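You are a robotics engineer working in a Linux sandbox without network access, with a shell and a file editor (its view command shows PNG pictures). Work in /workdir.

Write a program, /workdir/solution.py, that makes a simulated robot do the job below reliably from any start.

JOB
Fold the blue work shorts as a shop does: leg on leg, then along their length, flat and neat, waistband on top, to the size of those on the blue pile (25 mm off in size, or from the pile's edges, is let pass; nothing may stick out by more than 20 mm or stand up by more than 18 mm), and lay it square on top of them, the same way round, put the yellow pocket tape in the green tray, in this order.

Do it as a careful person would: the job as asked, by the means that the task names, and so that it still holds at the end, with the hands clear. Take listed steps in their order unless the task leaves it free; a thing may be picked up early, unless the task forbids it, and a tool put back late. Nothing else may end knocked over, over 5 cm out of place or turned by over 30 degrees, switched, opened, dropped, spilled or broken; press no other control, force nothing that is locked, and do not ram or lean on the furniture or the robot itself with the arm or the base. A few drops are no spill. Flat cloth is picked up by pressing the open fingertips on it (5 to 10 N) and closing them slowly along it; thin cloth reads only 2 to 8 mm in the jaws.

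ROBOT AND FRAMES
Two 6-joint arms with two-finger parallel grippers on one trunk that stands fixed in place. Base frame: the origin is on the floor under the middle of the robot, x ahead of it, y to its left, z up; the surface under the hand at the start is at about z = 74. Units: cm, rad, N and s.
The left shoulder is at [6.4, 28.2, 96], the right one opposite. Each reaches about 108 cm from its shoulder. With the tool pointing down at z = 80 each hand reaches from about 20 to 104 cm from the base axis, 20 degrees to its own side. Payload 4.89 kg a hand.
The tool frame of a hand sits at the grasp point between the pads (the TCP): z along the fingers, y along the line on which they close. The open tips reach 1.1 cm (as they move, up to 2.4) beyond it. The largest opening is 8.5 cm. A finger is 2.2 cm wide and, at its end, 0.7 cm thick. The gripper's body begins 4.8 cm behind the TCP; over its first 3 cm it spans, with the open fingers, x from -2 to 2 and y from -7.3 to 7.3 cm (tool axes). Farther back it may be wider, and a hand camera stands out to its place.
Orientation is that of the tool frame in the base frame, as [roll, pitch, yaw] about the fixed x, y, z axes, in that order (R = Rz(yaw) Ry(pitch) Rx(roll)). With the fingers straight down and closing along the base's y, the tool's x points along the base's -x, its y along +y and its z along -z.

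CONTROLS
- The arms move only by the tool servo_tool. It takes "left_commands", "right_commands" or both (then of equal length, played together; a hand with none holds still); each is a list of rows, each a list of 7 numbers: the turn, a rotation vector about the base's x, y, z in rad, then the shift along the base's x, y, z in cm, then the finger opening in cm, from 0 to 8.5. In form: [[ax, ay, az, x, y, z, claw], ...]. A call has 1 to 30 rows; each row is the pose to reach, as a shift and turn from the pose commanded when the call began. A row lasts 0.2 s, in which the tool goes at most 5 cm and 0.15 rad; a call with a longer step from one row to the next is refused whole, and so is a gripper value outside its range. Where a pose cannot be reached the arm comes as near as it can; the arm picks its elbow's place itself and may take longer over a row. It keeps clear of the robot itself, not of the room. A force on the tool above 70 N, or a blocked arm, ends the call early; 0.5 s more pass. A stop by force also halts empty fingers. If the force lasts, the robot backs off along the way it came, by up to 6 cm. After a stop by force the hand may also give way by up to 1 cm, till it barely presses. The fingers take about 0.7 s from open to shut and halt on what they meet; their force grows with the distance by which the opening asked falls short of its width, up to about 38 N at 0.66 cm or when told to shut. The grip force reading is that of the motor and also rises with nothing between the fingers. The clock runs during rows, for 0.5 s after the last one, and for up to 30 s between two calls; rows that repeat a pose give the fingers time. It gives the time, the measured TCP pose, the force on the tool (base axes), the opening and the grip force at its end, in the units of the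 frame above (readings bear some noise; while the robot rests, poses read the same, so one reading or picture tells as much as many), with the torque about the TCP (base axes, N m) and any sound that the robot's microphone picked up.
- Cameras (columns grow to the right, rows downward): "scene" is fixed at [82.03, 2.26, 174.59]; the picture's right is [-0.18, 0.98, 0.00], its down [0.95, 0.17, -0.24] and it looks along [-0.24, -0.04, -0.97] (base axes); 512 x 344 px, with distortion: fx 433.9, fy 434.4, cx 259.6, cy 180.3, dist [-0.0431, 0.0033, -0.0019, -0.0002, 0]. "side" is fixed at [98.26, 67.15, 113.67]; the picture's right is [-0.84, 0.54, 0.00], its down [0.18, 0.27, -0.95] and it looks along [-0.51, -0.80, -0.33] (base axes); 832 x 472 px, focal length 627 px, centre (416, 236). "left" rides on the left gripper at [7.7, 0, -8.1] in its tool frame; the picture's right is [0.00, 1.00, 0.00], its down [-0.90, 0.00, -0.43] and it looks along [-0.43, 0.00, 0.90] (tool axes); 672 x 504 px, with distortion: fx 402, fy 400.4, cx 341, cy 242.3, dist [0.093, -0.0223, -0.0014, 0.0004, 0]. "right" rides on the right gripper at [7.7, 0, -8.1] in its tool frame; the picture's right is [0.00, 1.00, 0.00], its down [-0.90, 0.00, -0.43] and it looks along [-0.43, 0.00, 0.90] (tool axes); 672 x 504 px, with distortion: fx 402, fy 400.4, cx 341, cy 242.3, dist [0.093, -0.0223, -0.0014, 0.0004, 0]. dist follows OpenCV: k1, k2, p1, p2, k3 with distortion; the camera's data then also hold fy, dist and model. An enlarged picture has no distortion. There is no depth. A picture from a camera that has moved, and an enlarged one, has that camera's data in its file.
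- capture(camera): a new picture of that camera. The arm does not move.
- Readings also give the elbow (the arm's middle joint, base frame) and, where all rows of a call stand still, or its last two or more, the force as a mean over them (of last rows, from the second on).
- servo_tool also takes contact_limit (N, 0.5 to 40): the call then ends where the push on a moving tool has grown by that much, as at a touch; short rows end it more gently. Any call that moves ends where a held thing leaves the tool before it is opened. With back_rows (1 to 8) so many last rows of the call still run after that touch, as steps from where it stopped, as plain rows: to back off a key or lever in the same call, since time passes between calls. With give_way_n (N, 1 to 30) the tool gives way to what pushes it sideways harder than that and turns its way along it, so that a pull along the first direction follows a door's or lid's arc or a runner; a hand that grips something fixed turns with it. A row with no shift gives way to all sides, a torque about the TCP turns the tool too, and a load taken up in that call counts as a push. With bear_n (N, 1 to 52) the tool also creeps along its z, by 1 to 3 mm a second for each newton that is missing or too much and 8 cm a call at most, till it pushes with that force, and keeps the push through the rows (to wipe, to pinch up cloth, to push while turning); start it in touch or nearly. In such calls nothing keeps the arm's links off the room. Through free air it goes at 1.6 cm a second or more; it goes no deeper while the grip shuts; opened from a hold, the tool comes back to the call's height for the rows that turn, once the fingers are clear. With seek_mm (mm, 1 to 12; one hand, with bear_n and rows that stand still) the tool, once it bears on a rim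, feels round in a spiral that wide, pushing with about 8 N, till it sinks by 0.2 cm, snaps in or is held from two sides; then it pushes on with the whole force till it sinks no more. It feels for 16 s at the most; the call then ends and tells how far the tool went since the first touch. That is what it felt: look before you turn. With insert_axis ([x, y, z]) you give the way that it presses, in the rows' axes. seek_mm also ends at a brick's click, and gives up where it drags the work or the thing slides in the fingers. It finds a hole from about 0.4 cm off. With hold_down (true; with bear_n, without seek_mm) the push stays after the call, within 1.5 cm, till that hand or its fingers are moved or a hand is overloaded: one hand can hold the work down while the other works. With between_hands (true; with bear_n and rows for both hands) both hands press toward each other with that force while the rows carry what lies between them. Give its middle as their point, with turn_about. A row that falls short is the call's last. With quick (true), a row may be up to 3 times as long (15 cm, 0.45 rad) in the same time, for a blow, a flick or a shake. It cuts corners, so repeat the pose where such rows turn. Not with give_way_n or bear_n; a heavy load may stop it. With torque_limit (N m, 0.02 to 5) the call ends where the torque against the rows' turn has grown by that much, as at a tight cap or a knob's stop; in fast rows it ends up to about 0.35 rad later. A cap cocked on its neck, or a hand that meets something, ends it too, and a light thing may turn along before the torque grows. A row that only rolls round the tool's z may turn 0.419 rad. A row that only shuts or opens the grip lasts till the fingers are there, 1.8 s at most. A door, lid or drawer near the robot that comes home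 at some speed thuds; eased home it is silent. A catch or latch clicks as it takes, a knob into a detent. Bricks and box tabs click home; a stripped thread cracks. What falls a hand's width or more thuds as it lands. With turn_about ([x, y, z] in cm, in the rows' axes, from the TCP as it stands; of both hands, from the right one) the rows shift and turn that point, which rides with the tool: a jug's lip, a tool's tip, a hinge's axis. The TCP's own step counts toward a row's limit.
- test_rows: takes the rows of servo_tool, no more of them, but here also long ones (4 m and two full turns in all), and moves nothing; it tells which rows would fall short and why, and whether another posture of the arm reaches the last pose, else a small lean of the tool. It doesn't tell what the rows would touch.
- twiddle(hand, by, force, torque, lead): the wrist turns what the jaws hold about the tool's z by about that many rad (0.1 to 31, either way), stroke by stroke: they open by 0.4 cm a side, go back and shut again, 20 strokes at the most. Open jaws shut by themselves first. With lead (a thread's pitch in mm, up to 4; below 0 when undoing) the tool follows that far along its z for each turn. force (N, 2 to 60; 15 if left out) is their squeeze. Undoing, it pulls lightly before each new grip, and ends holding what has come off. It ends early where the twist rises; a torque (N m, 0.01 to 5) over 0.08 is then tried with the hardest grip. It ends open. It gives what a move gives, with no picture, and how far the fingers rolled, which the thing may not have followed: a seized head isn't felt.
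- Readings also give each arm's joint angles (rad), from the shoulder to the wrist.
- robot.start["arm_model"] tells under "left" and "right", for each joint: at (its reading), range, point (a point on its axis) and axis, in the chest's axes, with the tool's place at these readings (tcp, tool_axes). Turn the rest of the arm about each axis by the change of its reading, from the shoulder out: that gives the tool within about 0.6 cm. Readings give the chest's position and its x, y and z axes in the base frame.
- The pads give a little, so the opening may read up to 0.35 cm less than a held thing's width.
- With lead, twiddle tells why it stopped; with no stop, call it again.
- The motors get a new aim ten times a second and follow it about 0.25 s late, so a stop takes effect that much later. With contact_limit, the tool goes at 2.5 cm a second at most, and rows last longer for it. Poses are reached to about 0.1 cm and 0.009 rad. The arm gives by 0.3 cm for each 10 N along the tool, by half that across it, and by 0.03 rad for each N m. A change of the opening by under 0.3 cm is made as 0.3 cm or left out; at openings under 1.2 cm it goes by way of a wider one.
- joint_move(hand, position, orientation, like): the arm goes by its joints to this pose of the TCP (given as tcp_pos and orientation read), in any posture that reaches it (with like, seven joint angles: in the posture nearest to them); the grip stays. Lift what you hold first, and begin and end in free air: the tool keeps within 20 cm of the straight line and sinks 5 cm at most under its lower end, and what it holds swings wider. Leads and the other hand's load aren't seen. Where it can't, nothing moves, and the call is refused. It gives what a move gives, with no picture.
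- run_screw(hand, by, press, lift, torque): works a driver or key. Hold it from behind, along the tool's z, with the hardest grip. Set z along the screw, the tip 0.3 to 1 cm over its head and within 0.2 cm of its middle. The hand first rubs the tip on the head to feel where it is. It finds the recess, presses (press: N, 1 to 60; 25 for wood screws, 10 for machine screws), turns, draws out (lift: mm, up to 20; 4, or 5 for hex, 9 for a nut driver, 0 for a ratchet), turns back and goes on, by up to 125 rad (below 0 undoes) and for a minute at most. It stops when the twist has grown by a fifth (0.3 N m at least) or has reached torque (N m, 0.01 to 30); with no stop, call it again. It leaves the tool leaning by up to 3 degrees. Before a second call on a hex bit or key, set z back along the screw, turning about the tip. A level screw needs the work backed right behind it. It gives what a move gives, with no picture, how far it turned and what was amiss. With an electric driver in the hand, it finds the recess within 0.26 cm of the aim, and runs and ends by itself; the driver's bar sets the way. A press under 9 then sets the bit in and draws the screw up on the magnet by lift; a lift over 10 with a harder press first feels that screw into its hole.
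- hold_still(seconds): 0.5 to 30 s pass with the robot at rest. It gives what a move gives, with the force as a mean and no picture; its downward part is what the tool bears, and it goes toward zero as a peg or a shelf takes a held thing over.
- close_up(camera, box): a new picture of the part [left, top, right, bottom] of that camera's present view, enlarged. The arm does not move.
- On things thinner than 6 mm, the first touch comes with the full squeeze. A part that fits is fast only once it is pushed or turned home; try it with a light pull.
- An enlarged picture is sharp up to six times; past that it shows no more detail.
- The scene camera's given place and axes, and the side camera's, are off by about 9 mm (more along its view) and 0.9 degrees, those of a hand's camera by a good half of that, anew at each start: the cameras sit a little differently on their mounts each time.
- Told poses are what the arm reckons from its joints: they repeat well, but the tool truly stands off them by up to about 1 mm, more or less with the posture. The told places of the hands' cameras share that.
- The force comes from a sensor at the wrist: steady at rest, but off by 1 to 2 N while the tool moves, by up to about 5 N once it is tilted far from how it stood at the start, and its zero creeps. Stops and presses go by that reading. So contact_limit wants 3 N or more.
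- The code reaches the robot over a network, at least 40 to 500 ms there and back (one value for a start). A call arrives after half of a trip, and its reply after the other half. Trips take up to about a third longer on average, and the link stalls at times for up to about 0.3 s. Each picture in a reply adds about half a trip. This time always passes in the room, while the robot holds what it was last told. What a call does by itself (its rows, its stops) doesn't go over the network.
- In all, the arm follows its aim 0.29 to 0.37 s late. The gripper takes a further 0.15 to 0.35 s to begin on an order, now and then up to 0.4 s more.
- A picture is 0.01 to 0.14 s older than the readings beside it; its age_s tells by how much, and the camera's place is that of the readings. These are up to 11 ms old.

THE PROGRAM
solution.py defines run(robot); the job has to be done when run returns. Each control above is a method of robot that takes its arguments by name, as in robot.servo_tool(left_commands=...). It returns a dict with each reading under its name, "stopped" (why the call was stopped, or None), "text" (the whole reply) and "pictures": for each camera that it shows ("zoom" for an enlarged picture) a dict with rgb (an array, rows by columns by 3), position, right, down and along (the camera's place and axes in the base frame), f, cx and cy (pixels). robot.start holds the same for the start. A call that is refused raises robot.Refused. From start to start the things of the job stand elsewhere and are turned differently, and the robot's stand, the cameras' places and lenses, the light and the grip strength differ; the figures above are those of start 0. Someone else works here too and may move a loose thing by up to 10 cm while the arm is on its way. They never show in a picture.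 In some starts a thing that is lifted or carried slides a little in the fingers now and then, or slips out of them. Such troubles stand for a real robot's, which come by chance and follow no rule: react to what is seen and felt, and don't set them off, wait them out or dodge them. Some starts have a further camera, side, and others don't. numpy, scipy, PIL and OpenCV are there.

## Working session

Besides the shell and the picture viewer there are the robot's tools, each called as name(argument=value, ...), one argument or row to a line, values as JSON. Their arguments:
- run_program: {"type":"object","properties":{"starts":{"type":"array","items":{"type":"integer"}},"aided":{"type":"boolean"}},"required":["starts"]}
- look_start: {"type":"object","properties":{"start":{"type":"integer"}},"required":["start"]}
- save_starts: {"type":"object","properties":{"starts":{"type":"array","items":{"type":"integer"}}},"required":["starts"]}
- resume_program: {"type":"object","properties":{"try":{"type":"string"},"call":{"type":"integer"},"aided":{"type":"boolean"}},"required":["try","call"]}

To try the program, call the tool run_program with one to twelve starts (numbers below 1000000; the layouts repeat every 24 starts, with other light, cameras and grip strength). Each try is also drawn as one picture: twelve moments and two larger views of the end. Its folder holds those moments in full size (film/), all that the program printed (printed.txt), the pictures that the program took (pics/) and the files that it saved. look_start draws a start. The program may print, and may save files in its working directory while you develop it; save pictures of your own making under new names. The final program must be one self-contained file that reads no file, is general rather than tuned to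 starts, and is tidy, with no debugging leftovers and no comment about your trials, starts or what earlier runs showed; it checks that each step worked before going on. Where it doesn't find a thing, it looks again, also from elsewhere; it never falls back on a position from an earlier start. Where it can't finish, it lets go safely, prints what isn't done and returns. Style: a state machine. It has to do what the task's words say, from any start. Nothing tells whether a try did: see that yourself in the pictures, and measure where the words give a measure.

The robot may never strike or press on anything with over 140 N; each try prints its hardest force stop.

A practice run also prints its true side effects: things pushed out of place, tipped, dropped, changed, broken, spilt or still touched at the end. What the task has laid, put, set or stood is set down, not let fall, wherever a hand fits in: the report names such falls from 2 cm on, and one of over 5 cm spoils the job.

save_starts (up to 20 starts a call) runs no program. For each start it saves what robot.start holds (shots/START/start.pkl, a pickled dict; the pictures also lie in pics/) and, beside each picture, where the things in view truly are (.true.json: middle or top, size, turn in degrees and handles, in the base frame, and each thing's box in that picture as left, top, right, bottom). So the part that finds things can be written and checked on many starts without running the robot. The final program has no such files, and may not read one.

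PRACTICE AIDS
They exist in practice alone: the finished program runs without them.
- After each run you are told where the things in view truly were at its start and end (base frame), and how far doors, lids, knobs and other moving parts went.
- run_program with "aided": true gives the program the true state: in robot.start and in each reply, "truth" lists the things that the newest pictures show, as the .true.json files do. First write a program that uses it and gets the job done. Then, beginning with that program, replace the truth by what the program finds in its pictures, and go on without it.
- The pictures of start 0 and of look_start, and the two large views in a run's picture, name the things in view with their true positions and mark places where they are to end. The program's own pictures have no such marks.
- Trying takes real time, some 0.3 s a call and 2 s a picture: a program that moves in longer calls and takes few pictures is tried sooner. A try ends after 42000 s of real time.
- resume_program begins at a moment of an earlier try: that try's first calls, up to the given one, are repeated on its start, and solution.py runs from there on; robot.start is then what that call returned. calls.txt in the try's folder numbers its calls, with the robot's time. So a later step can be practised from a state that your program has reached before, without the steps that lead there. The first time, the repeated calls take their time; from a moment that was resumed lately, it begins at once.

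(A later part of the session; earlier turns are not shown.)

```bash
cd /workdir/dev; cat job.py | head -520
```

```text
# ---------------------------------------------------------------- the table

class Scene:
    """What is known of the table and of the things on it, and where there is room."""

    def __init__(self, arm):
        self.arm = arm
        self.table = self.pile = self.tray = self.tape = None

    def take_stock(self, pics):
        """Tells whether the pictures show all the things."""
        self.pile = find_pile(pics, self.table)
        self.tray = first(find_tray(pic, self.table) for pic in pics[::-1])
        self.tape = first(find_tape(pic, self.table) for pic in pics[::-1])
        return all((self.pile, self.tray, self.tape))

    def pile_mask(self):
        return Grid.fill(self.pile.place(PILE_OUTLINE))

    def tray_mask(self):
        return Grid.fill(self.tray.place(TRAY_OUTLINE))

    def shorts(self, pics):
        views = [TopView(pic, TABLE_Z + 0.7, self.table.mask) for pic in pics]
        inside = self.table.clearance(Grid.XY)
        cloth = Grid.morph(cloth_in(views) & (inside > 0.5) & ~Grid.morph(self.pile_mask(), cv2.MORPH_DILATE, 2.0), cv2.MORPH_CLOSE, 0.5)
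        parts = Grid.blobs(np.where(inside < 2.5, Grid.morph(cloth, cv2.MORPH_OPEN, 1.25), Grid.morph(cloth, cv2.MORPH_OPEN, 0.5)), 100.0)
        return Shorts(views, parts[0]) if parts else None

    def loose_mask(self):
        return self.tray_mask() | (np.linalg.norm(Grid.XY - self.tape.origin, axis=2) < 3.5)

    def from_things(self, xy):
        """How far a point lies from the pile, the tray and the tape."""
        return float(Grid.outside(self.pile_mask() | self.loose_mask())(xy))

    def room_to_pinch(self, xy):
        return self.table.clearance(xy) > 2.0 and self.from_things(xy) > 4.5

    def tape_is_parked(self):
        return (self.tray.origin - self.tape.origin) @ self.table.across > 0.0

    def parking_place(self, shorts, hand):
        """Free table within reach of that hand and of the right one, as far to the pile's side as can be."""
        places = Grid.XY[::2, ::2].reshape(-1, 2)
        free = (self.table.clearance(places) > 6.0) & (Grid.outside(self.pile_mask() | self.tray_mask())(places) > 7.0)
        free &= shorts.outside(places) > 8.0
        for arm in (self.arm[hand], self.arm["right"]):
            free &= np.abs(np.linalg.norm(places - arm.base[:2], axis=1) - 60.0) < 29.0
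        return places[free][np.argmin(places[free] @ (self.table.across + 0.5 * self.table.inward))] if free.any() else None

    def tape_yaw(self, liked):
        """The heading nearest to the liked one at which the open fingers stay clear of the tray and the pile."""
        outside, xy = Grid.outside(self.pile_mask() | self.tray_mask()), self.tape.origin
        yaws = [liked] if outside(xy) < 0.0 else liked + np.array([0.0, 30.0, -30.0, 60.0, -60.0, 90.0])
        return max(yaws, key=lambda yaw: min(*outside(xy + np.outer((-4.7, 4.7), left_of(direction(yaw)))), 3.0))

    def best_frame(self, yaws, lies, sweeps, reaches, liking):
        """The frame in which cloth lies on free table, sweeps over no thing and is within the hands' reach."""
        origins = Grid.XY[::8, ::8].reshape(-1, 2)
        origins = origins[(self.table.clearance(origins) > 2.0) & (origins[:, 0] < 106.0)]
        pile, loose = Grid.morph(self.pile_mask(), cv2.MORPH_DILATE, 2.5), Grid.morph(self.loose_mask(), cv2.MORPH_DILATE, 7.0)
        off_table, fragile = self.table.clearance(Grid.XY) < 1.0, np.where(loose, 2.0, 0.1 * pile)
        best = (np.inf,)
        for yaw in yaws:
            frame = Frame((0.0, 0.0), yaw)
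            cost = liking(origins, yaw) + 400.0 * Grid.read(fragile, origins[:, None] + frame.place(sweeps)).mean(1)
            for points, weight in lies:
                places = origins[:, None] + frame.place(points)
                cost += weight * Grid.read(off_table, places).mean(1) + 3.0 * max(weight, 40.0) * Grid.read(pile | loose, places).mean(1)
            for hand, point, limit, weight in reaches:
                over = np.linalg.norm(origins + frame.place(point) - self.arm[hand].base[:2], axis=1) - limit
                cost += weight * (np.maximum(over, 0.0) + 0.08 * np.maximum(over + 10.0, 0.0))
            best = min(best, (cost.min(), yaw, *origins[np.argmin(cost)]))
        return Frame(best[2:], best[1])

    def place_to_spread(self, even=False):
        """At the middle of the edge that the hands hold, with the cloth ahead of it and, if it hangs evenly, its seam within reach."""
        shape = patch((0.0, 44.0), (-1.0, 1.0), 9)
        shape[:, 1] *= np.interp(shape[:, 0], (0.0, 16.0, 44.0), (29.0, 28.0, 19.0))
        shape[:, 1] -= 0.0 if even else np.interp(shape[:, 0], (0.0, 16.0, 44.0), (0.0, 5.0, 3.0))
        reaches = [(h, (0.0, -27.0 * SIDE[h]), 95.0, 3.0) for h in HANDS]
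        far_hand = "left" if self.table.yaw > -20.0 else "right"
        reaches += [(OTHER[far_hand], (14.0, 0.0), 95.0, 4.0), (far_hand, (38.0, 0.0), 96.0, 4.0)] if even else []

        def liking(origins, yaw):
            cramped = 0.3 * np.maximum(44.0 - origins[:, 0], 0.0) + 0.6 * np.maximum(4.0 - self.table.clearance(origins), 0.0)
            return 0.2 * abs(yaw - self.table.yaw) + 0.05 * np.abs(origins[:, 1]) + cramped

        return self.best_frame(self.table.yaw + np.arange(-15.0, 31.0, 5.0), [(shape, 180.0), (shape[shape[:, 0] < 1.0], 60.0)], shape, reaches, liking)

    def place_to_double(self, waist_hand, droop):
        """At the waist's end of the fold, with the waist's hand on its own side of the other."""
        shape, side, trailing = along_outline(HALF_SHORTS, 3.0), SIDE[waist_hand], direction(90.0 + droop)
        hem = shape[:, 0] < -36.0

        def liking(origins, yaw):
            setting_out = origins + Frame((0.0, 0.0), yaw).place((-26.0, 2.0) + 50.0 * trailing)
            cramped = np.maximum(80.0 - origins[:, 0], 0.0) + 4.0 * np.maximum(origins[:, 1] - 0.45 * origins[:, 0], 0.0)
            return 0.4 * abs(side * yaw - 5.0) + 0.15 * cramped + 1.5 * np.maximum(37.0 - setting_out[:, 0], 0.0)

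        return self.best_frame(side * np.arange(0.0, 56.0, 5.0), [(patch((-32.0, -22.0), (0.0, 29.0), 6), 300.0), (shape[~hem], 100.0), (shape[hem], 35.0)],
                               np.vstack([shape + trail * trailing for trail in (0.0, 10.0, 20.0)]),
                               [(waist_hand, (0.0, 0.0), 100.0, 3.0), (OTHER[waist_hand], (-24.0, 2.0), 97.0, 3.0), ("right", (-27.0, 25.0), 94.0, 3.0)], liking)


# ---------------------------------------------------------------- handling

Pinch = namedtuple("Pinch", "cost yaw pose")


class Hands:
    """The handling steps that the job is made of."""

    CLEAR_Z = TABLE_Z + 14.0
    NEAREST = 34.0
    LEAST_GAP = -3.0

    def __init__(self, body):
        self.body, self.arm = body, body.arm
        self.twist = {h: -90.0 for h in HANDS}
        self.misses = 0

    @staticmethod
    def aside(hand):
        return Pose(np.array([44.0, 46.0 * SIDE[hand], 116.0]), DOWN, WIDE)

    def above(self, hand, pose, height):
        """The pose raised, and drawn in or out as far as the reach asks."""
        return pose._replace(pos=self.arm[hand].within(pose.pos + height * UP, pose.rot))

    def travel(self, goals, move=None):
        """Free hands go to the goals clear of the table; an idle hand makes way."""
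        move = move or self.body.move()
        for idle in set(HANDS) - set(goals) - set(self.holding()):
            if self.body.gap({**goals, idle: move.end(idle)}) < 8.0:
                goals = {**goals, idle: self.aside(idle)}
        ends = {h: move.end(h) for h in HANDS}
        low = [h for h in goals if ends[h].pos[2] < self.CLEAR_Z - 2.0]
        if self.body.gap(ends) < 2.0:
            for hand in sorted(low, key=lambda h: -SIDE[h] * ends[h].pos[1]):
                parted = ends[hand]._replace(pos=ends[hand].pos + (0.0, 7.0 * SIDE[hand], 0.0))
                move.to({hand: self.above(hand, parted, self.CLEAR_Z - parted.pos[2])}, step=6.0)
        elif low:
            move.to({h: self.above(h, ends[h], self.CLEAR_Z - ends[h].pos[2]) for h in low}, step=6.0)
        wound = {h: Pose(None, turn(move.end(h).rot[:, 2], -self.arm[h].roll(move.end(h))) @ move.end(h).rot) for h, goal in goals.items()
                 if abs(self.arm[h].roll(goal) - self.arm[h].roll(move.end(h))) > 140.0}
        return (move.to(wound, step=12.0) if wound else move).to(goals, step=10.0)

    def look(self, goals):
        """Pictures from the goals, or from as near to them as the arms come in two goes."""
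        for _ in range(2):
            if not self.travel(goals).wait(goals, 1).play():
                break
        return [self.body.capture(hand) for hand in goals]

    def look_at(self, places, distance):
        """Pictures of a place for each hand, taken together where the arms leave each other room."""
        goals = {h: self.body.viewpoint(h, xy, distance) for h, xy in places.items()}
        if len(goals) == 2 and self.body.gap(goals) < 0.0:
            return [self.look({h: goal})[0] for h, goal in goals.items()]
        return self.look(goals)

    def look_over(self, centre, distance):
        return self.look({h: self.body.viewpoint(h, centre + (0.0, 15.0 * SIDE[h]), distance, 0.0) for h in HANDS})

    # -- the tape

    def tape_pose(self, hand, xy, yaw, z):
        """Fingers round the tape, closing across the heading yaw."""
        arm, pos = self.arm[hand], at(xy, z)
        yaw = arm.azimuth(pos) + wrap(yaw - arm.azimuth(pos), 180.0)
        rots = (tool(yaw, tilt, arm.azimuth(pos)) for tilt in sorted(range(-20, 31, 5), key=abs))
        return first(Pose(pos, rot) for rot in rots if arm.reaches(pos, rot) and arm.reaches(at(xy, TAPE_GRIP_Z - 1.0), rot))

    def take_tape(self, hand, xy, yaw):
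        pose = self.tape_pose(hand, xy, yaw, TAPE_GRIP_Z)
        if not pose:
            raise Trouble("the tape is out of reach")
        move = self.travel({hand: self.above(hand, pose, 9.0)._replace(grip=WIDE), OTHER[hand]: self.aside(OTHER[hand])})
        move.to({hand: self.above(hand, pose, 4.5)}, step=3.0).run()
        self.body.move().to({hand: pose}, step=1.0).run(contact_limit=8.0)
        self.body.move().to({hand: Pose(grip=3.8)}).run()
        self.check_tape(hand)

    def has_tape(self, hand):
        return self.body.aim[hand].grip == 3.8 and self.body.opening(hand) > 4.3

    def check_tape(self, hand):
        if not self.has_tape(hand):
            raise Trouble("the tape is not in the fingers")

    def carry_tape(self, hand, corners_of_way, yaw, things):
        """Carries the tape just over the table, rising only over the things in its way, given as (mask, height)."""
        way = [self.body.pos(hand)[:2], *corners_of_way]
        route = np.vstack([line_between(p, q, 4.0)[1:] for p, q in zip(way, way[1:])])
        heights = np.max([np.clip(10.0 - Grid.outside(mask)(np.vstack([way[:1], route])), 1.4, height) for mask, height in things], axis=0)
        move = self.body.move().shift([hand], heights[0] * UP, step=3.0)
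        for xy, height in zip(route, heights[1:]):
            pose = self.tape_pose(hand, xy, yaw, TAPE_GRIP_Z + height)
            if not pose:
                raise Trouble("the tape's way is out of reach")
            move.to({hand: pose}, step=6.0)
        return move

    def set_tape_down(self, hand):
        """Lowers the tape till it touches, then opens."""
        for _ in range(3):
            self.body.move().to({hand: Pose(at(self.body.pos(hand), TAPE_GRIP_Z - 0.1))}, step=0.6).play(contact_limit=4.0)
            if self.body.pos(hand)[2] < TAPE_GRIP_Z + 0.6:
                break
        self.body.move().shift([hand], 0.1 * UP, grip=self.body.opening(hand) + 1.4).wait([hand], 3).shift([hand], 6.0 * UP, step=3.0).run()

    # -- pinching cloth

    def pinch_options(self, hand, xy, yaw, opening=4.5, slack=0, height=0.0, leans=(0,)):
        """Open fingertips on the cloth at xy, closing across the heading yaw or nearly so."""
        arm, options = self.arm[hand], []
        azimuth, reach = arm.azimuth(xy), finger_reach(opening)
        for change, least in product(range(-slack, slack + 1, 15), leans):
            turned = azimuth + wrap(yaw + change - azimuth, 180.0)
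            for tilt in range(least, 46, 5):
                sin, cos = np.sin(np.radians(tilt)), np.cos(np.radians(tilt))
                pose = Pose(at(xy - (reach - 1.0) * sin * direction(turned), TABLE_Z + height + 0.6 + reach * cos + 0.9 * abs(sin)),
                            tool(turned, tilt), opening)
                if arm.reaches(pose.pos, pose.rot):
                    options.append(Pinch(abs(tilt) + 0.4 * abs(change), turned, pose))
                    break
        return sorted(options, key=lambda option: option.cost)

    def pinch_pair(self, places, **manner):
        """The most upright pinches that leave room between the arms, with their cost; each place is (xy, yaw) or (xy, yaw, opening)."""
        options = [self.pinch_options(h, *places[h], **manner)[:7] for h in HANDS]
        rated = [(self.body.gap({"left": left.pose, "right": right.pose}), left, right) for left, right in product(*options)]
        return min(((left.cost + right.cost + 8.0 * max(-gap, 0.0), {"left": left, "right": right})
                    for gap, left, right in rated if gap > self.LEAST_GAP), key=lambda r: r[0], default=(np.inf, None))

    def note_twist(self, pinches):
        """Notes how the pinching hands stand to the line between both hands."""
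        left, right = (pinches[h].pose.tip if h in pinches else self.tips()[h] for h in HANDS)
        self.twist.update({h: pinch.yaw - heading(left - right) for h, pinch in pinches.items()})

    def pinch(self, pinches, ease=0.0, rows=6):
        """Pinches the cloth up; if a hand misses, the pinching hands let go again."""
        poses = {h: pinch.pose for h, pinch in pinches.items()}
        self.note_twist(pinches)
        self.misses += 1
        move = self.travel({h: self.above(h, pose, 11.0) for h, pose in poses.items()})
        move.to({h: self.above(h, pose, 2.5) for h, pose in poses.items()}, step=4.3).to(poses, rows=2).run()
        self.body.move().wait(poses, 3).wait(poses, rows, grip=0.0).wait(poses, 4).run(bear_n=7.0)
        middle = np.mean([pose.pos for pose in poses.values()], axis=0)
        self.body.move().to({h: self.above(h, pose._replace(pos=pose.pos + ease * unit(middle - pose.pos), grip=0.0), 4.0)
                             for h, pose in poses.items()}, step=2.0).run()
        if not set(poses) <= set(self.holding()):
            self.let_go(self.body.move().to({h: Pose(pose.pos + 0.5 * UP) for h, pose in poses.items()}), poses)
            raise Trouble("a pinch missed the cloth")
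        self.misses = 0

    def holding(self):
        return [h for h in HANDS if self.body.aim[h].grip == 0.0 and self.body.opening(h) > 0.09]

    def check_holds(self, hands=HANDS):
        if not set(hands) <= set(self.holding()):
            raise Trouble("the cloth slipped out")

    def let_go(self, move, hands, opening=3.0):
        """Opens, and draws the fingers back along themselves."""
        move.wait(hands, 2, grip=opening).wait(hands, 3)
        move.to({h: Pose(move.end(h).pos - 2.5 * move.end(h).rot[:, 2]) for h in hands}, step=2.5)
        drawn = {h: Pose(move.end(h).pos + 2.0 * (UP - move.end(h).rot[:, 2]), move.end(h).rot) for h in hands}
        both = len(drawn) == 2 and self.as_turned({h: pose.tip for h, pose in drawn.items()}, {h: pose.rot for h, pose in drawn.items()})
        move.to(both or {h: self.arm[h].leaning(pose.tip, pose.rot) or pose for h, pose in drawn.items()}).play()

    # -- carrying cloth

    def tips(self):
        return {h: Pose(self.body.pos(h), self.body.rot(h)).tip for h in HANDS}

    def span(self):
        return dist(*self.tips().values())

    def held_at(self, hand, tip, yaw, lean=np.eye(3)):
        """The pose of a hand that holds cloth, turned with it as far as the wrist allows."""
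        azimuth = self.arm[hand].azimuth(tip)
        return self.arm[hand].leaning(tip, lean @ tool(azimuth + np.clip(wrap(yaw - azimuth), -145.0, 145.0)))

    def held_near(self, hand, xy, height, yaw):
        """The goal of one hand that holds cloth at that height over xy, or as near to it as the arm reaches."""
        nearer = (mix(xy, self.arm[hand].base[:2], share) for share in np.arange(0.0, 0.5, 0.03))
        pose = first(self.held_at(hand, at(place, TABLE_Z + height), yaw) for place in nearer)
        if not pose:
            raise Trouble("the arm cannot hold the cloth there")
        return {hand: pose}

    def parted(self, poses_for):
        """The poses for the least angle by which the hands lean apart to leave room between the arms, or None if out of reach."""
        options = []
        for poses in map(poses_for, range(0, 31, 6)):
            if not all(poses.values()):
                break
            options.append((self.body.gap(poses), poses))
            if options[-1][0] > -1.5:
                break
        return max(options, key=lambda option: option[0], default=(0.0, None))[1]

    def pair(self, tips, roll=0.0):
        """Both hands with their fingertips there and rolled ahead round the line between them."""
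        line = unit(tips["left"] - tips["right"])
        slope = np.degrees(np.arcsin(line[2]))
        return self.parted(lambda apart: {h: self.held_at(h, tips[h], heading(line) + self.twist[h],
                                                          turn(-line, roll) @ turn(np.cross(line, UP), slope - SIDE[h] * apart)) for h in HANDS})

    def as_turned(self, tips, rots):
        """Both hands with their fingertips there and turned so, as nearly as reach and room allow."""
        axis = np.cross(tips["left"] - tips["right"], UP)
        return self.parted(lambda apart: {h: self.arm[h].leaning(tips[h], turn(axis, -SIDE[h] * apart) @ rots[h]) for h in HANDS})

    def abreast(self, frame, span, height, roll=0.0):
        return self.pair({h: at(frame.place((0.0, -SIDE[h] * span / 2)), TABLE_Z + height) for h in HANDS}, roll)

    def farthest_abreast(self, frame, spans, height):
        """The farthest frame ahead at which both hands hold cloth at each span; where one arm's reach is short, the other hand leads."""
        short = max(HANDS, key=lambda h: dist(frame.place((40.0, -SIDE[h] * max(spans) / 2)), self.arm[h].base[:2]))
        for ahead, lead in product(np.arange(46.0, 19.0, -1.5), (0.0, 10.0, 20.0)):
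            far = Frame(frame.place((ahead, 0.0)), frame.yaw + SIDE[short] * lead)
            if (ahead < 38.0 or not lead) and all(self.abreast(far.moved((2.5, 0.0)), span, height) for span in spans):
                return far
        raise Trouble("the arms cannot hold the cloth there")

    def shake(self, far, span, profile):
        """Poses along a profile of (ahead, height) from that frame; the wrists stay still, so that the rows keep their time."""
        poses = first(self.abreast(far, span, profile[0, 1], roll) for roll in (25.0, 12.0, 0.0))
        if not poses:
            raise Trouble("the arms cannot hold the cloth there")
        return [{h: pose._replace(pos=pose.pos + at(ahead * far.a, height - profile[0, 1])) for h, pose in poses.items()} for ahead, height in profile]

    def carry(self, goals, lift, step):
        """Lifts both hands and takes them to the goals with an easy start and stop, keeping the cloth between them taut."""
        if not goals:
            raise Trouble("the arms cannot hold the cloth there")
        move, starts = self.body.move(), dict(self.body.aim)
        spins = {h: Rotation.from_matrix(goals[h].rot @ starts[h].rot.T).as_rotvec() for h in HANDS}
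        middles = [(p["left"].tip + p["right"].tip) / 2 for p in (starts, goals)]
        lines = [p["left"].tip - p["right"].tip for p in (starts, goals)]
        rows = max(max((dist(starts[h].tip, goals[h].tip) + lift) / step, np.linalg.norm(spins[h]) / (0.035 * step)) for h in HANDS)
        for s in np.linspace(0.0, 1.0, int(1.5 * rows) + 3)[1:-1]:
            s = s * s * (3 - 2 * s)
            middle = (1 - s) ** 2 * middles[0] + 2 * s * (1 - s) * (middles[0] + lift * UP) + s ** 2 * middles[1]
            half = unit(mix(*lines, s ** 2)) * mix(*np.linalg.norm(lines, axis=1), s) / 2
            poses = self.as_turned({h: middle + SIDE[h] * half for h in HANDS},
                                   {h: Rotation.from_rotvec(s ** 2 * spins[h]).as_matrix() @ starts[h].rot for h in HANDS})
            if poses:
                move.to(poses, step=12.0)
        return move.to(goals, step=12.0)

    def upend(self, upper, slope):
        """Raises one hand over the other, till the line between them has that slope and points away from the robot, and then both."""
        tips, lower, span = self.tips(), OTHER[upper], self.span()
        start = heading(tips[upper] - tips[lower])

        def poses(height, advance, end):
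            share = min((height - 4.0) / 16.0, 1.0)
            angle, way = np.radians(slope * share), at(direction(mix(start, end, share)), 0.0)
            low = at(tips[lower], TABLE_Z + height) + advance * span * (1.0 - np.cos(angle)) * way
            return self.pair({lower: low, upper: low + span * (np.cos(angle) * way + np.sin(angle) * UP)})

        paths = ([poses(height, advance, end) for height in (*np.linspace(6.0, 20.0, 9), 24.5, 29.0, 33.0)]
                 for end, advance in product(SIDE[upper] * np.array([5.0, 25.0, 45.0]), (0.6, 0.3, 0.0, -0.3)))
        return self.follow(self.body.move(), first(path for path in paths if all(path) and min(map(self.body.gap, path)) > self.LEAST_GAP))

    def tighten(self, most):
        """Draws the hands apart till the cloth is taut; returns the span."""
        self.check_holds()
        tips = self.tips()
        half = unit(tips["left"] - tips["right"]) * max(most - self.span(), 1.0) / 2
        self.body.move().to({h: Pose(self.body.pos(h) + SIDE[h] * half) for h in HANDS}, step=1.0).play(contact_limit=4.0)
        self.check_holds()
        return self.span()

    def drape(self, ends, drag, depth, run, roll=0.0):
        """Poses that lay hanging cloth down by drawing it along the heading drag till the fingertips are at ends, or None.

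        The hands go well ahead just as the hem touches down, so that it trails and does not tuck under.
        """
        way = at(direction(drag), 0.0)
        drop = {h: depth + ends[h] @ way - min(end @ way for end in ends.values()) for h in HANDS}
        sunk = np.array([-4.0, 0.0, 8.0, max(drop.values())])
        behind = np.array([run - depth - 4.0, run - depth, min(run - depth, 4.0), 0.0])
        gone = np.r_[0.0, np.cumsum(np.hypot(np.diff(sunk), np.diff(sunk - behind)))]
        stages = np.r_[0.0, np.linspace(gone[1], gone[-1], int(gone[-1] / 4.6) + 1)]
        path = [self.pair(ends, roll)]
        for down, lag in zip(np.interp(stages[::-1], gone, sunk), np.interp(stages[::-1], gone, behind)):
            if not path[0]:
                break
            rise = {h: max(drop[h] - down, 0.0) for h in HANDS}
            path.insert(0, self.pair({h: ends[h] + (rise[h] + 1.5) * UP - (rise[h] + lag) * way for h in HANDS},
                                     roll * max(3.0 * down / sunk[-1] - 2.0, 0.0)))
        return path if path[0] else None

    def longest_drape(self, ends, drag, depth, longest, roll=0.0):
        """The drape with the longest run that the arms can make."""
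        for run, share in product(np.arange(longest, depth / 2, -3.0), (1.0, 0.5, 0.0)):
            path = self.drape(ends, drag, depth, run, share * roll)
            if path and all(p.tip[0] > self.NEAREST for p in path[0].values()) and min(map(self.body.gap, path[::-2])) > self.LEAST_GAP:
                return path
        return None

    def follow(self, move, path, step=7.0):
        if not (path and all(path)):
            raise Trouble("the arms cannot lay the cloth there")
        for poses in path:
            move.to(poses, step=step)
        return move


# ---------------------------------------------------------------- the job

class State(Enum):
    SURVEY = auto()
    CALIBRATE = auto()
    PARK_TAPE = auto()
    INSPECT = auto()
    LIFT_HEAP = auto()
    TAKE_TAIL = auto()
    FREE_A_HAND = auto()
    REGRIP = auto()
    SPREAD = auto()
    LEG_ON_LEG = auto()
    LAY_DOUBLED = auto()
    CHECK_LEGS = auto()
    FOLD = auto()
    FLING = auto()
    STACK = auto()
    SMOOTH = auto()
    CHECK_STACK = auto()
    UNSTACK = auto()
    STOW_TAPE = auto()
    CHECK_TAPE = auto()
    DONE = auto()
    GIVE_UP = auto()


Lay = namedtuple("Lay", "frame ends")
Lay.__doc__ = "How the hands last laid the shorts down: the frame points from the two ends they held to the free end."


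class Job:
    """The state machine: each state is the method of its name and returns the next state."""

    MOST_VISITS = 20
    MOST_TROUBLES = 6
    MOST_STACKINGS = 2
    LOOKOUTS = ((46.0, 27.0, 128.0, 0.0, -12.0), (58.0, 27.0, 134.0, 0.0, 18.0), (50.0, 48.0, 130.0, 25.0, 10.0), (72.0, 20.0, 130.0, 0.0, 25.0))
    SHORT_TAIL, LONG_TAIL = 51.0, 66.0
    HEM_SPAN = 58.0
    SHAKE_OUT = np.array([(-28.5, 50.5), (-19.0, 50.5), (-9.5, 50.5), (0.0, 50.5), (-5.0, 43.5), (-10.0, 32.5), (-15.0, 21.5)])
    SWING_OUT = np.array([(-1.5, 52.0), (-8.3, 52.0), (-19.0, 51.5), (-24.5, 51.5), (-13.2, 52.0), (-4.0, 48.0), (0.0, 48.5),
                          (-4.0, 43.0), (-3.3, 31.0), (-1.5, 19.5)])
    UPENDED = 58.0
    LEANS = (-20, -10, 0, 10, 20, 30, 40)
    DROOP = 36.0
    SEAM_SHIFT = 0.3
    FOLD_AT = 26.5
    INSET = 2.5
    PATS = ((2.5, 23.5), (16.5, 25.0), (16.5, 27.0), (22.0, 15.5), (25.0, 15.5), (25.0, 10.0), (25.0, 4.5), (2.5, 5.0))
    SWINGS = (((-1.0, 30.0), (-6.0, 30.0), (-13.0, 30.0), (-6.0, 31.0), (0.0, 29.0), (0.0, 19.0), (0.0, 9.0)),
              ((-1.5, 31.0), (-8.0, 31.0), (-17.0, 31.5), (-7.5, 33.0), (0.0, 31.0), (0.0, 20.0), (0.0, 8.0)),
              ((-1.5, 32.0), (-8.0, 32.0), (-17.0, 33.0), (-7.5, 34.0), (0.0, 27.0), (0.0, 15.0), (0.0, 8.0)))

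    def __init__(self, robot):
        self.body = Body(robot)
        self.hands = Hands(self.body)
        self.scene = Scene(self.body.arm)
        self.visits = Counter()
        self.undone = ["fold the shorts and lay them on the pile", "put the tape in the tray"]
        self.overview = []
        self.troubles = self.regrips = self.swings = self.skew = 0
        self.tail = self.SHORT_TAIL
        self.where = self.shorts = self.lay = self.seam = self.waist_hand = self.drape = self.doubled = self.handle = self.pile_edge = None

    def run(self):
        state = State.SURVEY
        while state not in (State.DONE, State.GIVE_UP):
            self.visits[state] += 1
            try:
                state = self.step(state) if self.visits[state] <= self.MOST_VISITS else State.GIVE_UP
                self.troubles = 0
            except (Trouble, self.body.robot.Refused) as trouble:
                print(f"{state.name}: {trouble}")
                self.troubles += 1
                state = self.after_trouble(state)
        if state is State.GIVE_UP:
            self.put_down()
        for task in self.undone:
            print("Not done:", task)

    def step(self, state):
        return getattr(self, state.name.lower())()

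    def after_trouble(self, state):
        held = self.hands.holding()
        if self.troubles > self.MOST_TROUBLES:
            return State.GIVE_UP
        if len(held) == 2:
            if self.troubles > 2:
                return State.FREE_A_HAND
            return state if state in (State.LAY_DOUBLED, State.FLING, State.STACK) else State.SPREAD
        if held:
            return State.TAKE_TAIL
        if state in (State.CALIBRATE, State.SMOOTH) and self.troubles > 1:
            return State(state.value + 1)
        if state in (State.SURVEY, State.CALIBRATE, State.PARK_TAPE, State.SMOOTH, State.CHECK_STACK, State.UNSTACK, State.STOW_TAPE, State.CHECK_TAPE):
            return state
        return State.CHECK_LEGS if state in (State.CHECK_LEGS, State.FOLD) else State.INSPECT

    def free_a_hand(self):
        """Where the two hands cannot go on together, the one nearer to the robot lets go."""
        tips = self.hands.tips()
```

```bash
cd /workdir/dev; sed -n 520,940p job.py
```

```text
        tips = self.hands.tips()
        hand = min(HANDS, key=lambda h: tips[h][0])
        self.body.move().wait([hand], 5, grip=4.0).run()
        self.body.move().shift([hand], np.array([-8.0, 8.0 * SIDE[hand], 4.0]), step=2.0).play()
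        return State.TAKE_TAIL

    def put_down(self):
        """Sets down whatever the hands hold and raises them."""
        try:
            self.drop_tape()
            held = self.hands.holding()
            if held:
                self.body.move().to({h: Pose(at(self.body.pos(h), TABLE_Z + 8.0)) for h in held}, step=2.0).play(contact_limit=6.0)
                self.hands.let_go(self.body.move(), held)
            self.hands.travel({h: Pose(np.array([46.0, 30.0 * SIDE[h], 115.0]), DOWN, WIDE) for h in HANDS}).play()
        except (Trouble, self.body.robot.Refused) as trouble:
            print("While letting go:", trouble)

    # -- finding the things

    def survey(self):
        pics, self.body.mounting = [], {}
        for x, y, z, yaw, tilt in self.LOOKOUTS:
            pics += self.hands.look({h: Pose(np.array([x, SIDE[h] * y, z]), tool(SIDE[h] * yaw, tilt), WIDE) for h in HANDS})
            if len(pics) > 2:
                self.scene.table = Table([TopView(pic) for pic in pics])
                self.shorts = self.scene.take_stock(pics) and self.scene.shorts(pics)
                if self.shorts:
                    self.overview, self.where = pics, self.shorts.middle
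                    return State.CALIBRATE
        raise Trouble("not all the things are in view")

    def calibrate(self):
        """Each hand's camera sights one thing from several sides, which tells how it sits on its mount."""
        scene = self.scene
        things = sorted([(scene.tape, find_tape, TAPE_LABEL_Z), (scene.tray, find_tray, TRAY_MIDDLE_Z)], key=lambda t: -t[0].origin[1])
        marks, pics = dict(zip(HANDS, things)), []
        for distance, swing in ((50.0, -55.0), (32.0, 55.0)):
            goals = {h: self.body.viewpoint(h, mark.origin, distance, self.body.arm[h].azimuth(mark.origin) + SIDE[h] * swing)
                     for h, (mark, _, _) in marks.items()}
            pics += self.hands.look(goals) if self.body.gap(goals) > 0.0 else [self.hands.look({h: goals[h]})[0] for h in HANDS]
        pics, errors = self.overview + pics, {}
        for hand, (_, find, z) in marks.items():
            seen = [(pic, find(pic, scene.table)) for pic in pics if pic["camera"] == hand]
            if seen[-1][1] and seen[-2][1]:
                error, miss = mounting_error([(pic, at(mark.origin, z)) for pic, mark in seen if mark])
                errors.update({hand: error} if miss < 0.5 else {})
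        if len(errors) < 2 and self.visits[State.CALIBRATE] < 3:
            return State.SURVEY
        self.body.mounting = errors
        pics = [remounted(pic, errors.get(pic["camera"], np.zeros(6))) for pic in pics]
        scene.table = Table([TopView(pic) for pic in pics[:len(self.overview)]])
        return State.PARK_TAPE if scene.take_stock(pics) else State.SURVEY

    def see_tape(self, hand):
        """Looks for the tape from close by, then from farther off, then all over the table."""
        table = self.scene.table
        for place, distance in ((self.scene.tape.origin, 34.0), (self.scene.tape.origin, 60.0),
                                (table.middle + 25.0 * table.across, 70.0), (table.middle - 25.0 * table.across, 70.0)):
            pic, = self.hands.look_at({hand: place}, distance)
            tape = find_tape(pic, table)
            if tape:
                self.scene.tape, self.scene.tray = tape, find_tray(pic, table) or self.scene.tray
                return tape.origin
        raise Trouble("the tape is not in view")

    def see_tray(self, hand):
        for distance in (36.0, 62.0):
            tray = find_tray(self.hands.look_at({hand: self.scene.tray.origin}, distance)[0], self.scene.table)
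            if tray:
                self.scene.tray = tray
                return tray
        raise Trouble("the tray is not in view")

    # -- the tape

    def hand_for(self, *places):
        """The hand for which none of the places is very near or very far."""
        return min(HANDS, key=lambda h: max(abs(dist(place, self.body.arm[h].base[:2]) - 58.0) for place in places))

    def drop_tape(self):
        for hand in filter(self.hands.has_tape, HANDS):
            self.hands.set_tape_down(hand)

    def park_tape(self):
        """Moves the tape out of the way of the shorts, to the far side of the tray; the left hand brings it to the right one."""
        scene = self.scene
        self.drop_tape()
        hand = "right" if dist(scene.tape.origin, self.body.arm["right"].base[:2]) < 90.0 else "left"
        place = scene.parking_place(self.shorts, hand)
        if place is None or scene.tape_is_parked() or dist(place, scene.tape.origin) < 4.0 or self.visits[State.PARK_TAPE] > 7:
            return State.INSPECT
        start = self.see_tape(hand)
        bend = mix(start + ((place - start) @ scene.table.inward) * scene.table.inward, place, 0.25)
        yaw = scene.tape_yaw(scene.table.yaw)
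        self.hands.take_tape(hand, start, yaw)
        way = [bend, place] if scene.table.clearance(bend) > 4.0 else [place]
        self.hands.carry_tape(hand, way, yaw, [(scene.pile_mask() | scene.tray_mask(), 4.4), (self.shorts.mask, 10.0)]).run()
        self.hands.check_tape(hand)
        self.hands.set_tape_down(hand)
        scene.tape = Frame(place, 0.0)
        return State.PARK_TAPE

    def stow_tape(self):
        scene = self.scene
        self.drop_tape()
        hand = self.hand_for(scene.tape.origin, scene.tray.origin)
        tray = self.see_tray(hand)
        self.hands.take_tape(hand, self.see_tape(hand), scene.tape_yaw(tray.yaw + 90.0))
        tray = scene.tray
        move = self.body.move().shift([hand], 4.2 * UP, step=2.5)
        goal = self.hands.tape_pose(hand, tray.origin, tray.yaw + 90.0, TAPE_GRIP_Z + 4.2)
        if not goal:
            raise Trouble("the tray is out of reach")
        move.to({hand: goal}, smooth=True).run()
        self.hands.check_tape(hand)
        self.hands.set_tape_down(hand)
        scene.tape = tray
        return State.CHECK_TAPE

    def check_tape(self):
        hand = self.hand_for(self.scene.tray.origin)
        along, across = np.abs(self.scene.tray.local(self.see_tape(hand)))
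        if along > 4.5 or across > 1.8:
            return State.STOW_TAPE
        self.undone.remove("put the tape in the tray")
        return State.DONE

    # -- opening the shorts out

    def inspect(self):
        """Looks at how the shorts lie and chooses the next step."""
        scene, table = self.scene, self.scene.table
        for distance in (60.0, 66.0, 72.0):
            pics = self.hands.look_over(self.where, distance)
            self.shorts = scene.shorts(pics)
            self.where = self.shorts.middle if self.shorts else table.middle + 15.0 * table.across
            if self.shorts and self.shorts.all_in_view(table):
                break
        if not self.shorts:
            return State.UNSTACK if self.visits[State.FLING] else State.SURVEY
        scene.tray = first(find_tray(pic, table) for pic in pics) or scene.tray
        tape = first(find_tape(pic, table) for pic in pics)
        if tape and dist(tape.origin, scene.tape.origin) > 4.0:
            scene.tape = tape
            return State.PARK_TAPE
        if not self.lay or self.shorts.area < 900.0:
            return State.LIFT_HEAP
        self.seam = seam, crotch = self.shorts.centre_seam(self.lay.frame)
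        widths, slack = self.shorts.widths(seam), min(0.15 * (self.visits[State.SPREAD] - 2), 0.8)
        if (self.tail == self.LONG_TAIL and abs(dist(seam.origin, crotch) - RISE) < 2.3 + slack and self.shorts.band(seam) > BAND - 0.7 - slack
                and -2.0 - 2.0 * slack < widths.min() and widths[:, :2].max() < 4.5 + 2.0 * slack):
            return State.LEG_ON_LEG
        return State.REGRIP

    def next_try(self, options):
        """The best option, or after pinches that missed one of the next best."""
        return options[self.hands.misses % len(options)]

    def pinch(self, pinches, **manner):
        self.hands.pinch(pinches, **manner)
        self.lay = self.handle = None

    def lift_heap(self):
        """One hand lifts the shorts by the handle that an earlier step found, or else by a corner at their near side."""
        mask, inward = self.shorts.mask, self.scene.table.inward
        places = [(tip + 3.0 * way, way) for tip, way, angle in sorted(corners(mask, 5.0), key=lambda c: c[2] + 3.0 * c[0] @ inward)]
        places.append((Grid.XY.reshape(-1, 2)[np.argmax(Grid.depth(mask))], inward))
        if self.handle is not None:
            way = inward_at(mask, self.handle)
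            places[:0] = [(self.handle + inset * way, way) for inset in (2.0, 4.0, 6.0)]
        self.tail = self.LONG_TAIL if self.shorts.area > 900.0 else self.SHORT_TAIL
        options = [{hand: pinch} for xy, way in places if self.scene.room_to_pinch(xy) for hand in HANDS if hand == "left" or xy[1] < -20.0
                   for pinch in self.hands.pinch_options(hand, xy, heading(way), slack=45)[:1]]
        if not options:
            return State.UNSTACK
        self.pinch(self.next_try(options))
        return State.TAKE_TAIL

    def take_tail(self):
        """The holding hand trails the shorts across the table, and the other pinches a corner of their far end.

        The hand sinks slowly while the end touches down, so that the end does not tuck under.
        """
        hands, table, holder = self.hands, self.scene.table, first(self.hands.holding())
        if not holder:
            return State.INSPECT
        taker, side, frame = OTHER[holder], SIDE[holder], self.scene.place_to_spread()
        frame = frame.moved((0.0, side * max(dist(frame.place((16.0, 0.0)), self.body.arm[taker].base[:2]) - 88.0, 0.0)))
        self.where, self.regrips = frame.place((16.0, 0.0)), 0
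        farthest = first(across for across in np.arange(4.0 - 0.73 * self.tail, -33.0) if table.clearance(frame.place((16.0, across * side))) > 2.0) or -33.0

        def hold(across, height):
            return hands.held_near(holder, frame.place((16.0, across * side)), height, frame.yaw)

        for across, height in ((farthest, 0.48 * self.tail), (-22.0, 13.0)):
            tip = hands.tips()[holder]
            clear = max(tip[2] - TABLE_Z, 33.6 if self.scene.from_things(tip[:2]) > 12.0 else 58.0)
            move = hands.travel({taker: hands.aside(taker)}) if hands.tips()[taker][1] * side > -35.0 else self.body.move()
            move.to(hands.held_near(holder, tip[:2], clear, frame.yaw), step=6.0).to(hold(22.0, min(self.tail + 10.0, 72.0)), step=6.0)
            move.to(hold(22.0, self.tail + 3.5), rows=3).to(hold(-5.0, self.tail - 5.0), step=7.5)
            move.to(hold(across + 7.0, height + 2.0), step=6.0).to(hold(across, height))
            hands.travel({taker: self.body.viewpoint(taker, frame.place((14.0, 4.0 * side)), 48.0)}, move).wait([taker], 1).run()
            hands.check_holds([holder])
            pinch = self.tail_pinch(taker, frame)
            if pinch and hands.misses < 4:
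                hands.pinch({taker: pinch})
                hands.twist = {holder: -90.0, taker: pinch.yaw - frame.yaw - 90.0}
                return State.SPREAD
        move = hands.travel({taker: hands.aside(taker)}).to(hold(-8.0, 40.0), step=6.0)
        hands.let_go(move.to(hold(-8.0, 2.0)), [holder])
        return State.INSPECT

    def tail_pinch(self, hand, frame):
        """A pinch at a corner of the end that trails on the table, the farther inside the more have missed.

        Shorts that hang at full length end in a corner; a shorter bundle has its leg at the near side.
        """
        tail = self.scene.shorts([self.body.capture(hand)])
        if not tail:
            return None
        end = tail.farthest(direction(frame.yaw + SIDE[hand] * (105.0 if self.tail == self.LONG_TAIL else 158.3)))
        way = inward_at(tail.mask, end)
        places = filter(self.scene.room_to_pinch, (end + inset * way for inset in np.arange(2.5 + self.hands.misses, 9.0)))
        return first(pinch for xy in places for pinch in self.hands.pinch_options(hand, xy, heading(way), slack=45))

    def corner_pinches(self, tips, most_inset):
        """Pinches for both hands as near to two corners as room and reach allow, or None."""
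        def place(hand, tip):
            way = inward_at(self.shorts.mask, tip)
            spots = filter(self.scene.room_to_pinch, (tip + inset * way for inset in np.arange(3.0 + self.hands.misses % 3, most_inset + 0.1)))
            return first((xy, heading(way)) for xy in spots if self.hands.pinch_options(hand, xy, heading(way), slack=45))

        options = []
        for order in (tips, tips[::-1]):
            places, askew = {h: place(h, tip) for h, tip in zip(HANDS, order)}, abs(wrap(heading(order[0] - order[1]) - 90.0))
            if all(places.values()) and askew < 100.0:
                cost, pinches = self.hands.pinch_pair(places, slack=45)
                options.append((cost + askew, pinches))
        return min(options, key=lambda option: option[0], default=(0.0, None))[1]

    def regrip(self):
        """Takes the two corners that are most likely the outer ends of the hems."""
        shorts, (frame, ends), (seam, crotch) = self.shorts, self.lay, self.seam
        outermost = [shorts.farthest(-SIDE[h] * frame.b) for h in HANDS]
        apex = shorts.farthest(frame.a)
        pairs = [[apex, corner] for corner in sorted(outermost, key=lambda corner: -dist(corner, apex))]
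        by_hems = shorts.notch(*ends) > 2.3 and (self.tail == self.SHORT_TAIL or abs(dist(seam.origin, crotch) - RISE) < 4.5)
        if by_hems:
            pairs.insert(0, outermost)
        elif dist(*ends) < WAIST + 3.0:
            pairs.insert(0, shorts.two_corners(frame, 0.8))
        pinches = first(self.corner_pinches(pair, 10.0) for pair in pairs if dist(*pair) > 25.0)
        if not pinches or self.regrips >= (2 if by_hems else 3):
            self.handle = max(outermost, key=lambda corner: dist(corner, crotch)) if by_hems else apex
            return State.LIFT_HEAP
        self.pinch(pinches, ease=1.0)
        self.regrips, self.tail = self.regrips + 1, self.LONG_TAIL
        return State.SPREAD

    def spread(self):
        """Both hands open the shorts to their natural width, shake them out and draw them back onto the table.

        Where the arms reach less far ahead than the shorts are long, a swing back and forth throws them the rest of the way.
        """
        hands, frame = self.hands, self.scene.place_to_spread(self.tail == self.LONG_TAIL)
        span, self.where = min(hands.span(), self.HEM_SPAN - 4.0), frame.place((19.0, 0.0))
        far = hands.farthest_abreast(frame, (span, self.HEM_SPAN), 52.0)
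        swing = self.SWING_OUT - (0.0, 3.0 if self.tail == self.SHORT_TAIL else 0.0)
        profile = self.SHAKE_OUT if frame.local(far.origin)[0] > 40.5 else swing
        hands.carry(hands.shake(far, span, profile)[0], 10.0, 8.0).run()
        span = hands.tighten(self.HEM_SPAN + 1.5) - 1.5
        ahead, height = profile[-1]
        stages = [*np.linspace((*frame.local(far.place((ahead, 0.0))), far.yaw, height, 25.0), (3.0, 0.0, frame.yaw, 3.1, 0.0), 8)[1:],
                  (1.5, 0.0, frame.yaw, 2.0, 0.0), (0.0, 0.0, frame.yaw, 1.2, 0.0)]
        drawn = [hands.abreast(Frame(frame.place((a, b)), yaw), span, level, roll) for a, b, yaw, level, roll in stages]
        hands.follow(self.body.move(), hands.shake(far, span, profile)[1:] + list(filter(None, drawn)), 14.5).run()
        hands.check_holds()
        self.lay = Lay(frame, [tip[:2] for tip in hands.tips().values()])
        hands.let_go(self.body.move(), HANDS, 4.0)
        return State.INSPECT

    # -- folding

    def leg_on_leg(self):
        """Lifted by both ends of the centre seam, the shorts hang leg on leg."""
        hands, (seam, notch) = self.hands, self.seam
        top, crotch = seam.place([(1.7 - max(self.shorts.band(seam), BAND), self.SEAM_SHIFT), (3.2 - dist(seam.origin, notch), self.SEAM_SHIFT)])
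        yaw, span = heading(top - crotch), dist(top, crotch) + 0.3
        options = [(*hands.pinch_pair({h: (top, yaw + skew, 7.0), OTHER[h]: (crotch, yaw - skew, 5.0)}, leans=self.LEANS), h, skew)
                   for h in HANDS for skew in (0.0, -15.0, 15.0)]
        for _, pinches, waist_hand, _ in sorted((o for o in options if o[1]), key=lambda o: o[0] - 20.0 * SIDE[o[2]] + 2.0 * abs(o[3])):
            hands.note_twist(pinches)
            best = self.scene.place_to_double(waist_hand, self.DROOP)
            for frame in (best.moved((-nearer, nearer)) for nearer in (0.0, 2.0, 4.0, 6.0)):
                ends = {h: at(frame.place((-2.3 - back, 2.0)), TABLE_Z + 1.5) for h, back in ((waist_hand, 0.0), (OTHER[waist_hand], span))}
                path = hands.longest_drape(ends, frame.yaw + 90.0 - self.DROOP, 33.5, 50.0, 45.0 * SIDE[waist_hand])
                if path:
                    self.pinch(pinches, rows=10)
                    self.doubled, self.where, self.drape, self.waist_hand = frame, frame.place((-23.0, 14.0)), path, waist_hand
                    return State.LAY_DOUBLED
        return State.REGRIP

    def lay_doubled(self):
        """The shorts rise waist first, so that their legs fall free, and are then drawn out on their side."""
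        hands = self.hands
        if hands.tips()[self.waist_hand][2] < TABLE_Z + 12.0:
            hands.upend(self.waist_hand, self.UPENDED).wait(HANDS, 3).run()
            hands.check_holds()
        hands.carry(self.drape[0], 8.0, 6.0).wait(HANDS, 3).run()
        hands.check_holds()
        hands.follow(self.body.move(), self.drape[1:]).run()
        hands.check_holds()
        hands.let_go(self.body.move(), HANDS, 2.6)
        return State.CHECK_LEGS

    def check_legs(self):
        scene = self.scene
        pics = self.hands.look_at({"left": self.where, "right": scene.pile.place(PILE_SIZE / 2)}, 54.0)
        scene.pile = find_pile(pics[1:], scene.table) or find_pile(pics, scene.table) or scene.pile
        self.shorts = scene.shorts(pics[:1])
        if not self.shorts:
            return State.INSPECT
        self.doubled = self.shorts.doubled(self.doubled)
        shape = self.doubled.place(HALF_SHORTS)
        lacking, (beyond, where) = self.shorts.lacks(shape, scene.table), self.shorts.beyond(shape)
        if max(lacking - 1.0, beyond) < 3.1 + 0.4 * self.visits[State.LAY_DOUBLED]:
            return State.FOLD
        self.handle = where if beyond > 2.5 else None
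        return State.INSPECT

    def fold(self):
        """Lifted by both ends of the line across them, the doubled shorts hang folded along their length.

        Where the hems fall short of the pile's width, the line is skewed so that they swing out to it.
        """
        frame = self.doubled
        hip = 10.0 + self.shorts.edge(frame.place((-self.FOLD_AT, 10.0)), frame.b, 25.0)
        self.skew = np.clip((PILE_SIZE[1] + 0.9 - frame.local(self.shorts.farthest(frame.b))[1]) / 1.7, 0.0, 1.2)
        ends = frame.place([(0.3 * self.skew - self.FOLD_AT, self.INSET), (-0.7 * self.skew - self.FOLD_AT, hip - self.INSET)])
        _, pinches = self.hands.pinch_pair({h: (xy, frame.yaw + 90.0) for h, xy in zip(HANDS, ends)}, height=0.3, opening=6.0, leans=self.LEANS)
        if not pinches:
            return State.INSPECT
        self.pinch(pinches, rows=10)
        self.pile_edge, self.swings = far_edge(self.body.capture("scene"), self.scene.pile, self.scene.table), 0
        return State.FLING

    def over_pile(self, ahead, height, span, roll=0.0, lead=0.0):
        """Both hands hold the fold that far over the pile, the right one ahead by lead."""
        pile, ahead, lead = self.scene.pile, ahead + 0.3 * self.skew, lead - self.skew
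        places = (ahead, self.INSET), (ahead + lead, self.INSET + np.sqrt(span ** 2 - lead ** 2))
        tips = {h: at(pile.place(ab), PILE_TOP + height) for h, ab in zip(HANDS, places)}
        return first(self.hands.pair(tips, share * roll) for share in (1.0, 0.7, 0.4, 0.0))

    def swing(self, reach, span):
        """Poses that swing the hanging shorts back and then out, and bring the hands down that far over the pile."""
        starts = list(filter(None, (self.over_pile(2.5, 19.0, span, roll, 2.0) for roll in (30.0, 15.0, 0.0))))
        shifts = np.array([at((reach - 2.5 + ahead) * self.scene.pile.a, height - 19.0) for ahead, height in self.SWINGS[self.swings % len(self.SWINGS)]])
        paths = [first(self.body.arm[h].leaning_path(start[h].tip + shifts, start[h].rot, 0.8) for start in starts) for h in HANDS]
        return [dict(zip(HANDS, poses)) for poses in zip(*paths)] if all(paths) else None

    def fling(self):
        """A short swing lays the waistband beyond the pile; a first pull back shows whether it lies stretched out."""
        hands, span, pile, table = self.hands, self.hands.span(), self.scene.pile, self.scene.table
        reach = first(ahead for ahead in np.arange(20.0, 5.0, -1.0) if (ahead <= 16.0 or table.clearance(pile.place((ahead + 19.0, 0.0))) > 0.0)
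                      and self.swing(ahead, span))
        if not reach:
            raise Trouble("the pile is out of reach")
        swing, pause = self.swing(reach, span), min(reach - 3.0, 9.0)
        self.where = pile.place((13.0, -15.0))
        self.swings += 1
        hands.carry(swing[0], 30.0, 5.0).wait(HANDS, 5).run()
        hands.check_holds()
        hands.follow(self.body.move(), swing[1:], 14.9).run()
        drawn = [self.over_pile(mix(reach - 2.0, pause, s), mix(7.5, 3.5, s), span, mix(30.0, 42.0, s), mix(2.0, 0.7, s)) for s in np.linspace(0.0, 1.0, 4)]
        hands.follow(self.body.move(), list(filter(None, drawn)), 5.0).run()
        hands.check_holds()
        gains = far_edge(self.body.capture("scene"), pile, table) - self.pile_edge
        tucked_under = np.sum(gains < min(3.3, reach - 9.0)) > 2
        return State.FLING if tucked_under and self.swings < 2 * len(self.SWINGS) else State.STACK

    def stack(self):
        """Draws the shorts back till they lie square on the pile."""
        hands, span = self.hands, self.hands.span()
        stages = (4.0, 2.6, 47.0), (2.1, 2.3, 50.0), (2.1, 1.3, 50.0)
        hands.follow(self.body.move(), [self.over_pile(ahead, height, span, roll) for ahead, height, roll in stages], 3.0).run()
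        hands.check_holds()
        hands.let_go(self.body.move(), HANDS, 2.6)
        return State.SMOOTH

    def smooth(self):
        """The right hand's open fingertips pat the corners and the waistband flat."""
        hands, pile = self.hands, self.scene.pile
        pats = [pat.pose for ab in self.PATS for pat in hands.pinch_options("right", pile.place(ab), pile.yaw, 3.5, 30, PILE_TOP - TABLE_Z - 0.1)[:1]]
        move = hands.travel({"left": hands.aside("left"), "right": hands.above("right", pats[0], 9.0)})
        for pat in pats:
            raised = {"right": hands.above("right", pat, 5.5)}
            move.to(raised, step=9.0).wait(raised, 1).to({"right": pat}, step=2.0).wait(raised, 2).to(raised, step=3.0)
        move.run()
        return State.CHECK_STACK

    def check_stack(self):
        scene = self.scene
        pic, = self.hands.look_at({"right": scene.pile.place(PILE_SIZE / 2)}, 47.0 + 3.0 * (self.visits[State.CHECK_STACK] % 3))
        fault = stack_fault(pic, scene.pile, scene.table)
        if fault:
            print("CHECK_STACK:", fault)
            return State.UNSTACK if self.visits[State.STACK] < self.MOST_STACKINGS else State.STOW_TAPE
        self.undone.pop(0)
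        return State.STOW_TAPE

    def unstack(self):
        """Takes badly laid shorts off the pile again."""
        pile = self.scene.pile
        self.pinch(self.next_try([{"right": pinch} for ab in ((24.0, 3.0), (12.0, 12.0), (5.0, 5.0), (5.0, 20.0), (15.0, 24.0))
                                  for pinch in self.hands.pinch_options("right", pile.place(ab), pile.yaw, 4.5, 45, PILE_TOP - TABLE_Z + 0.6)[:1]]))
        return State.TAKE_TAIL


def run(robot):
    Job(robot).run()
```

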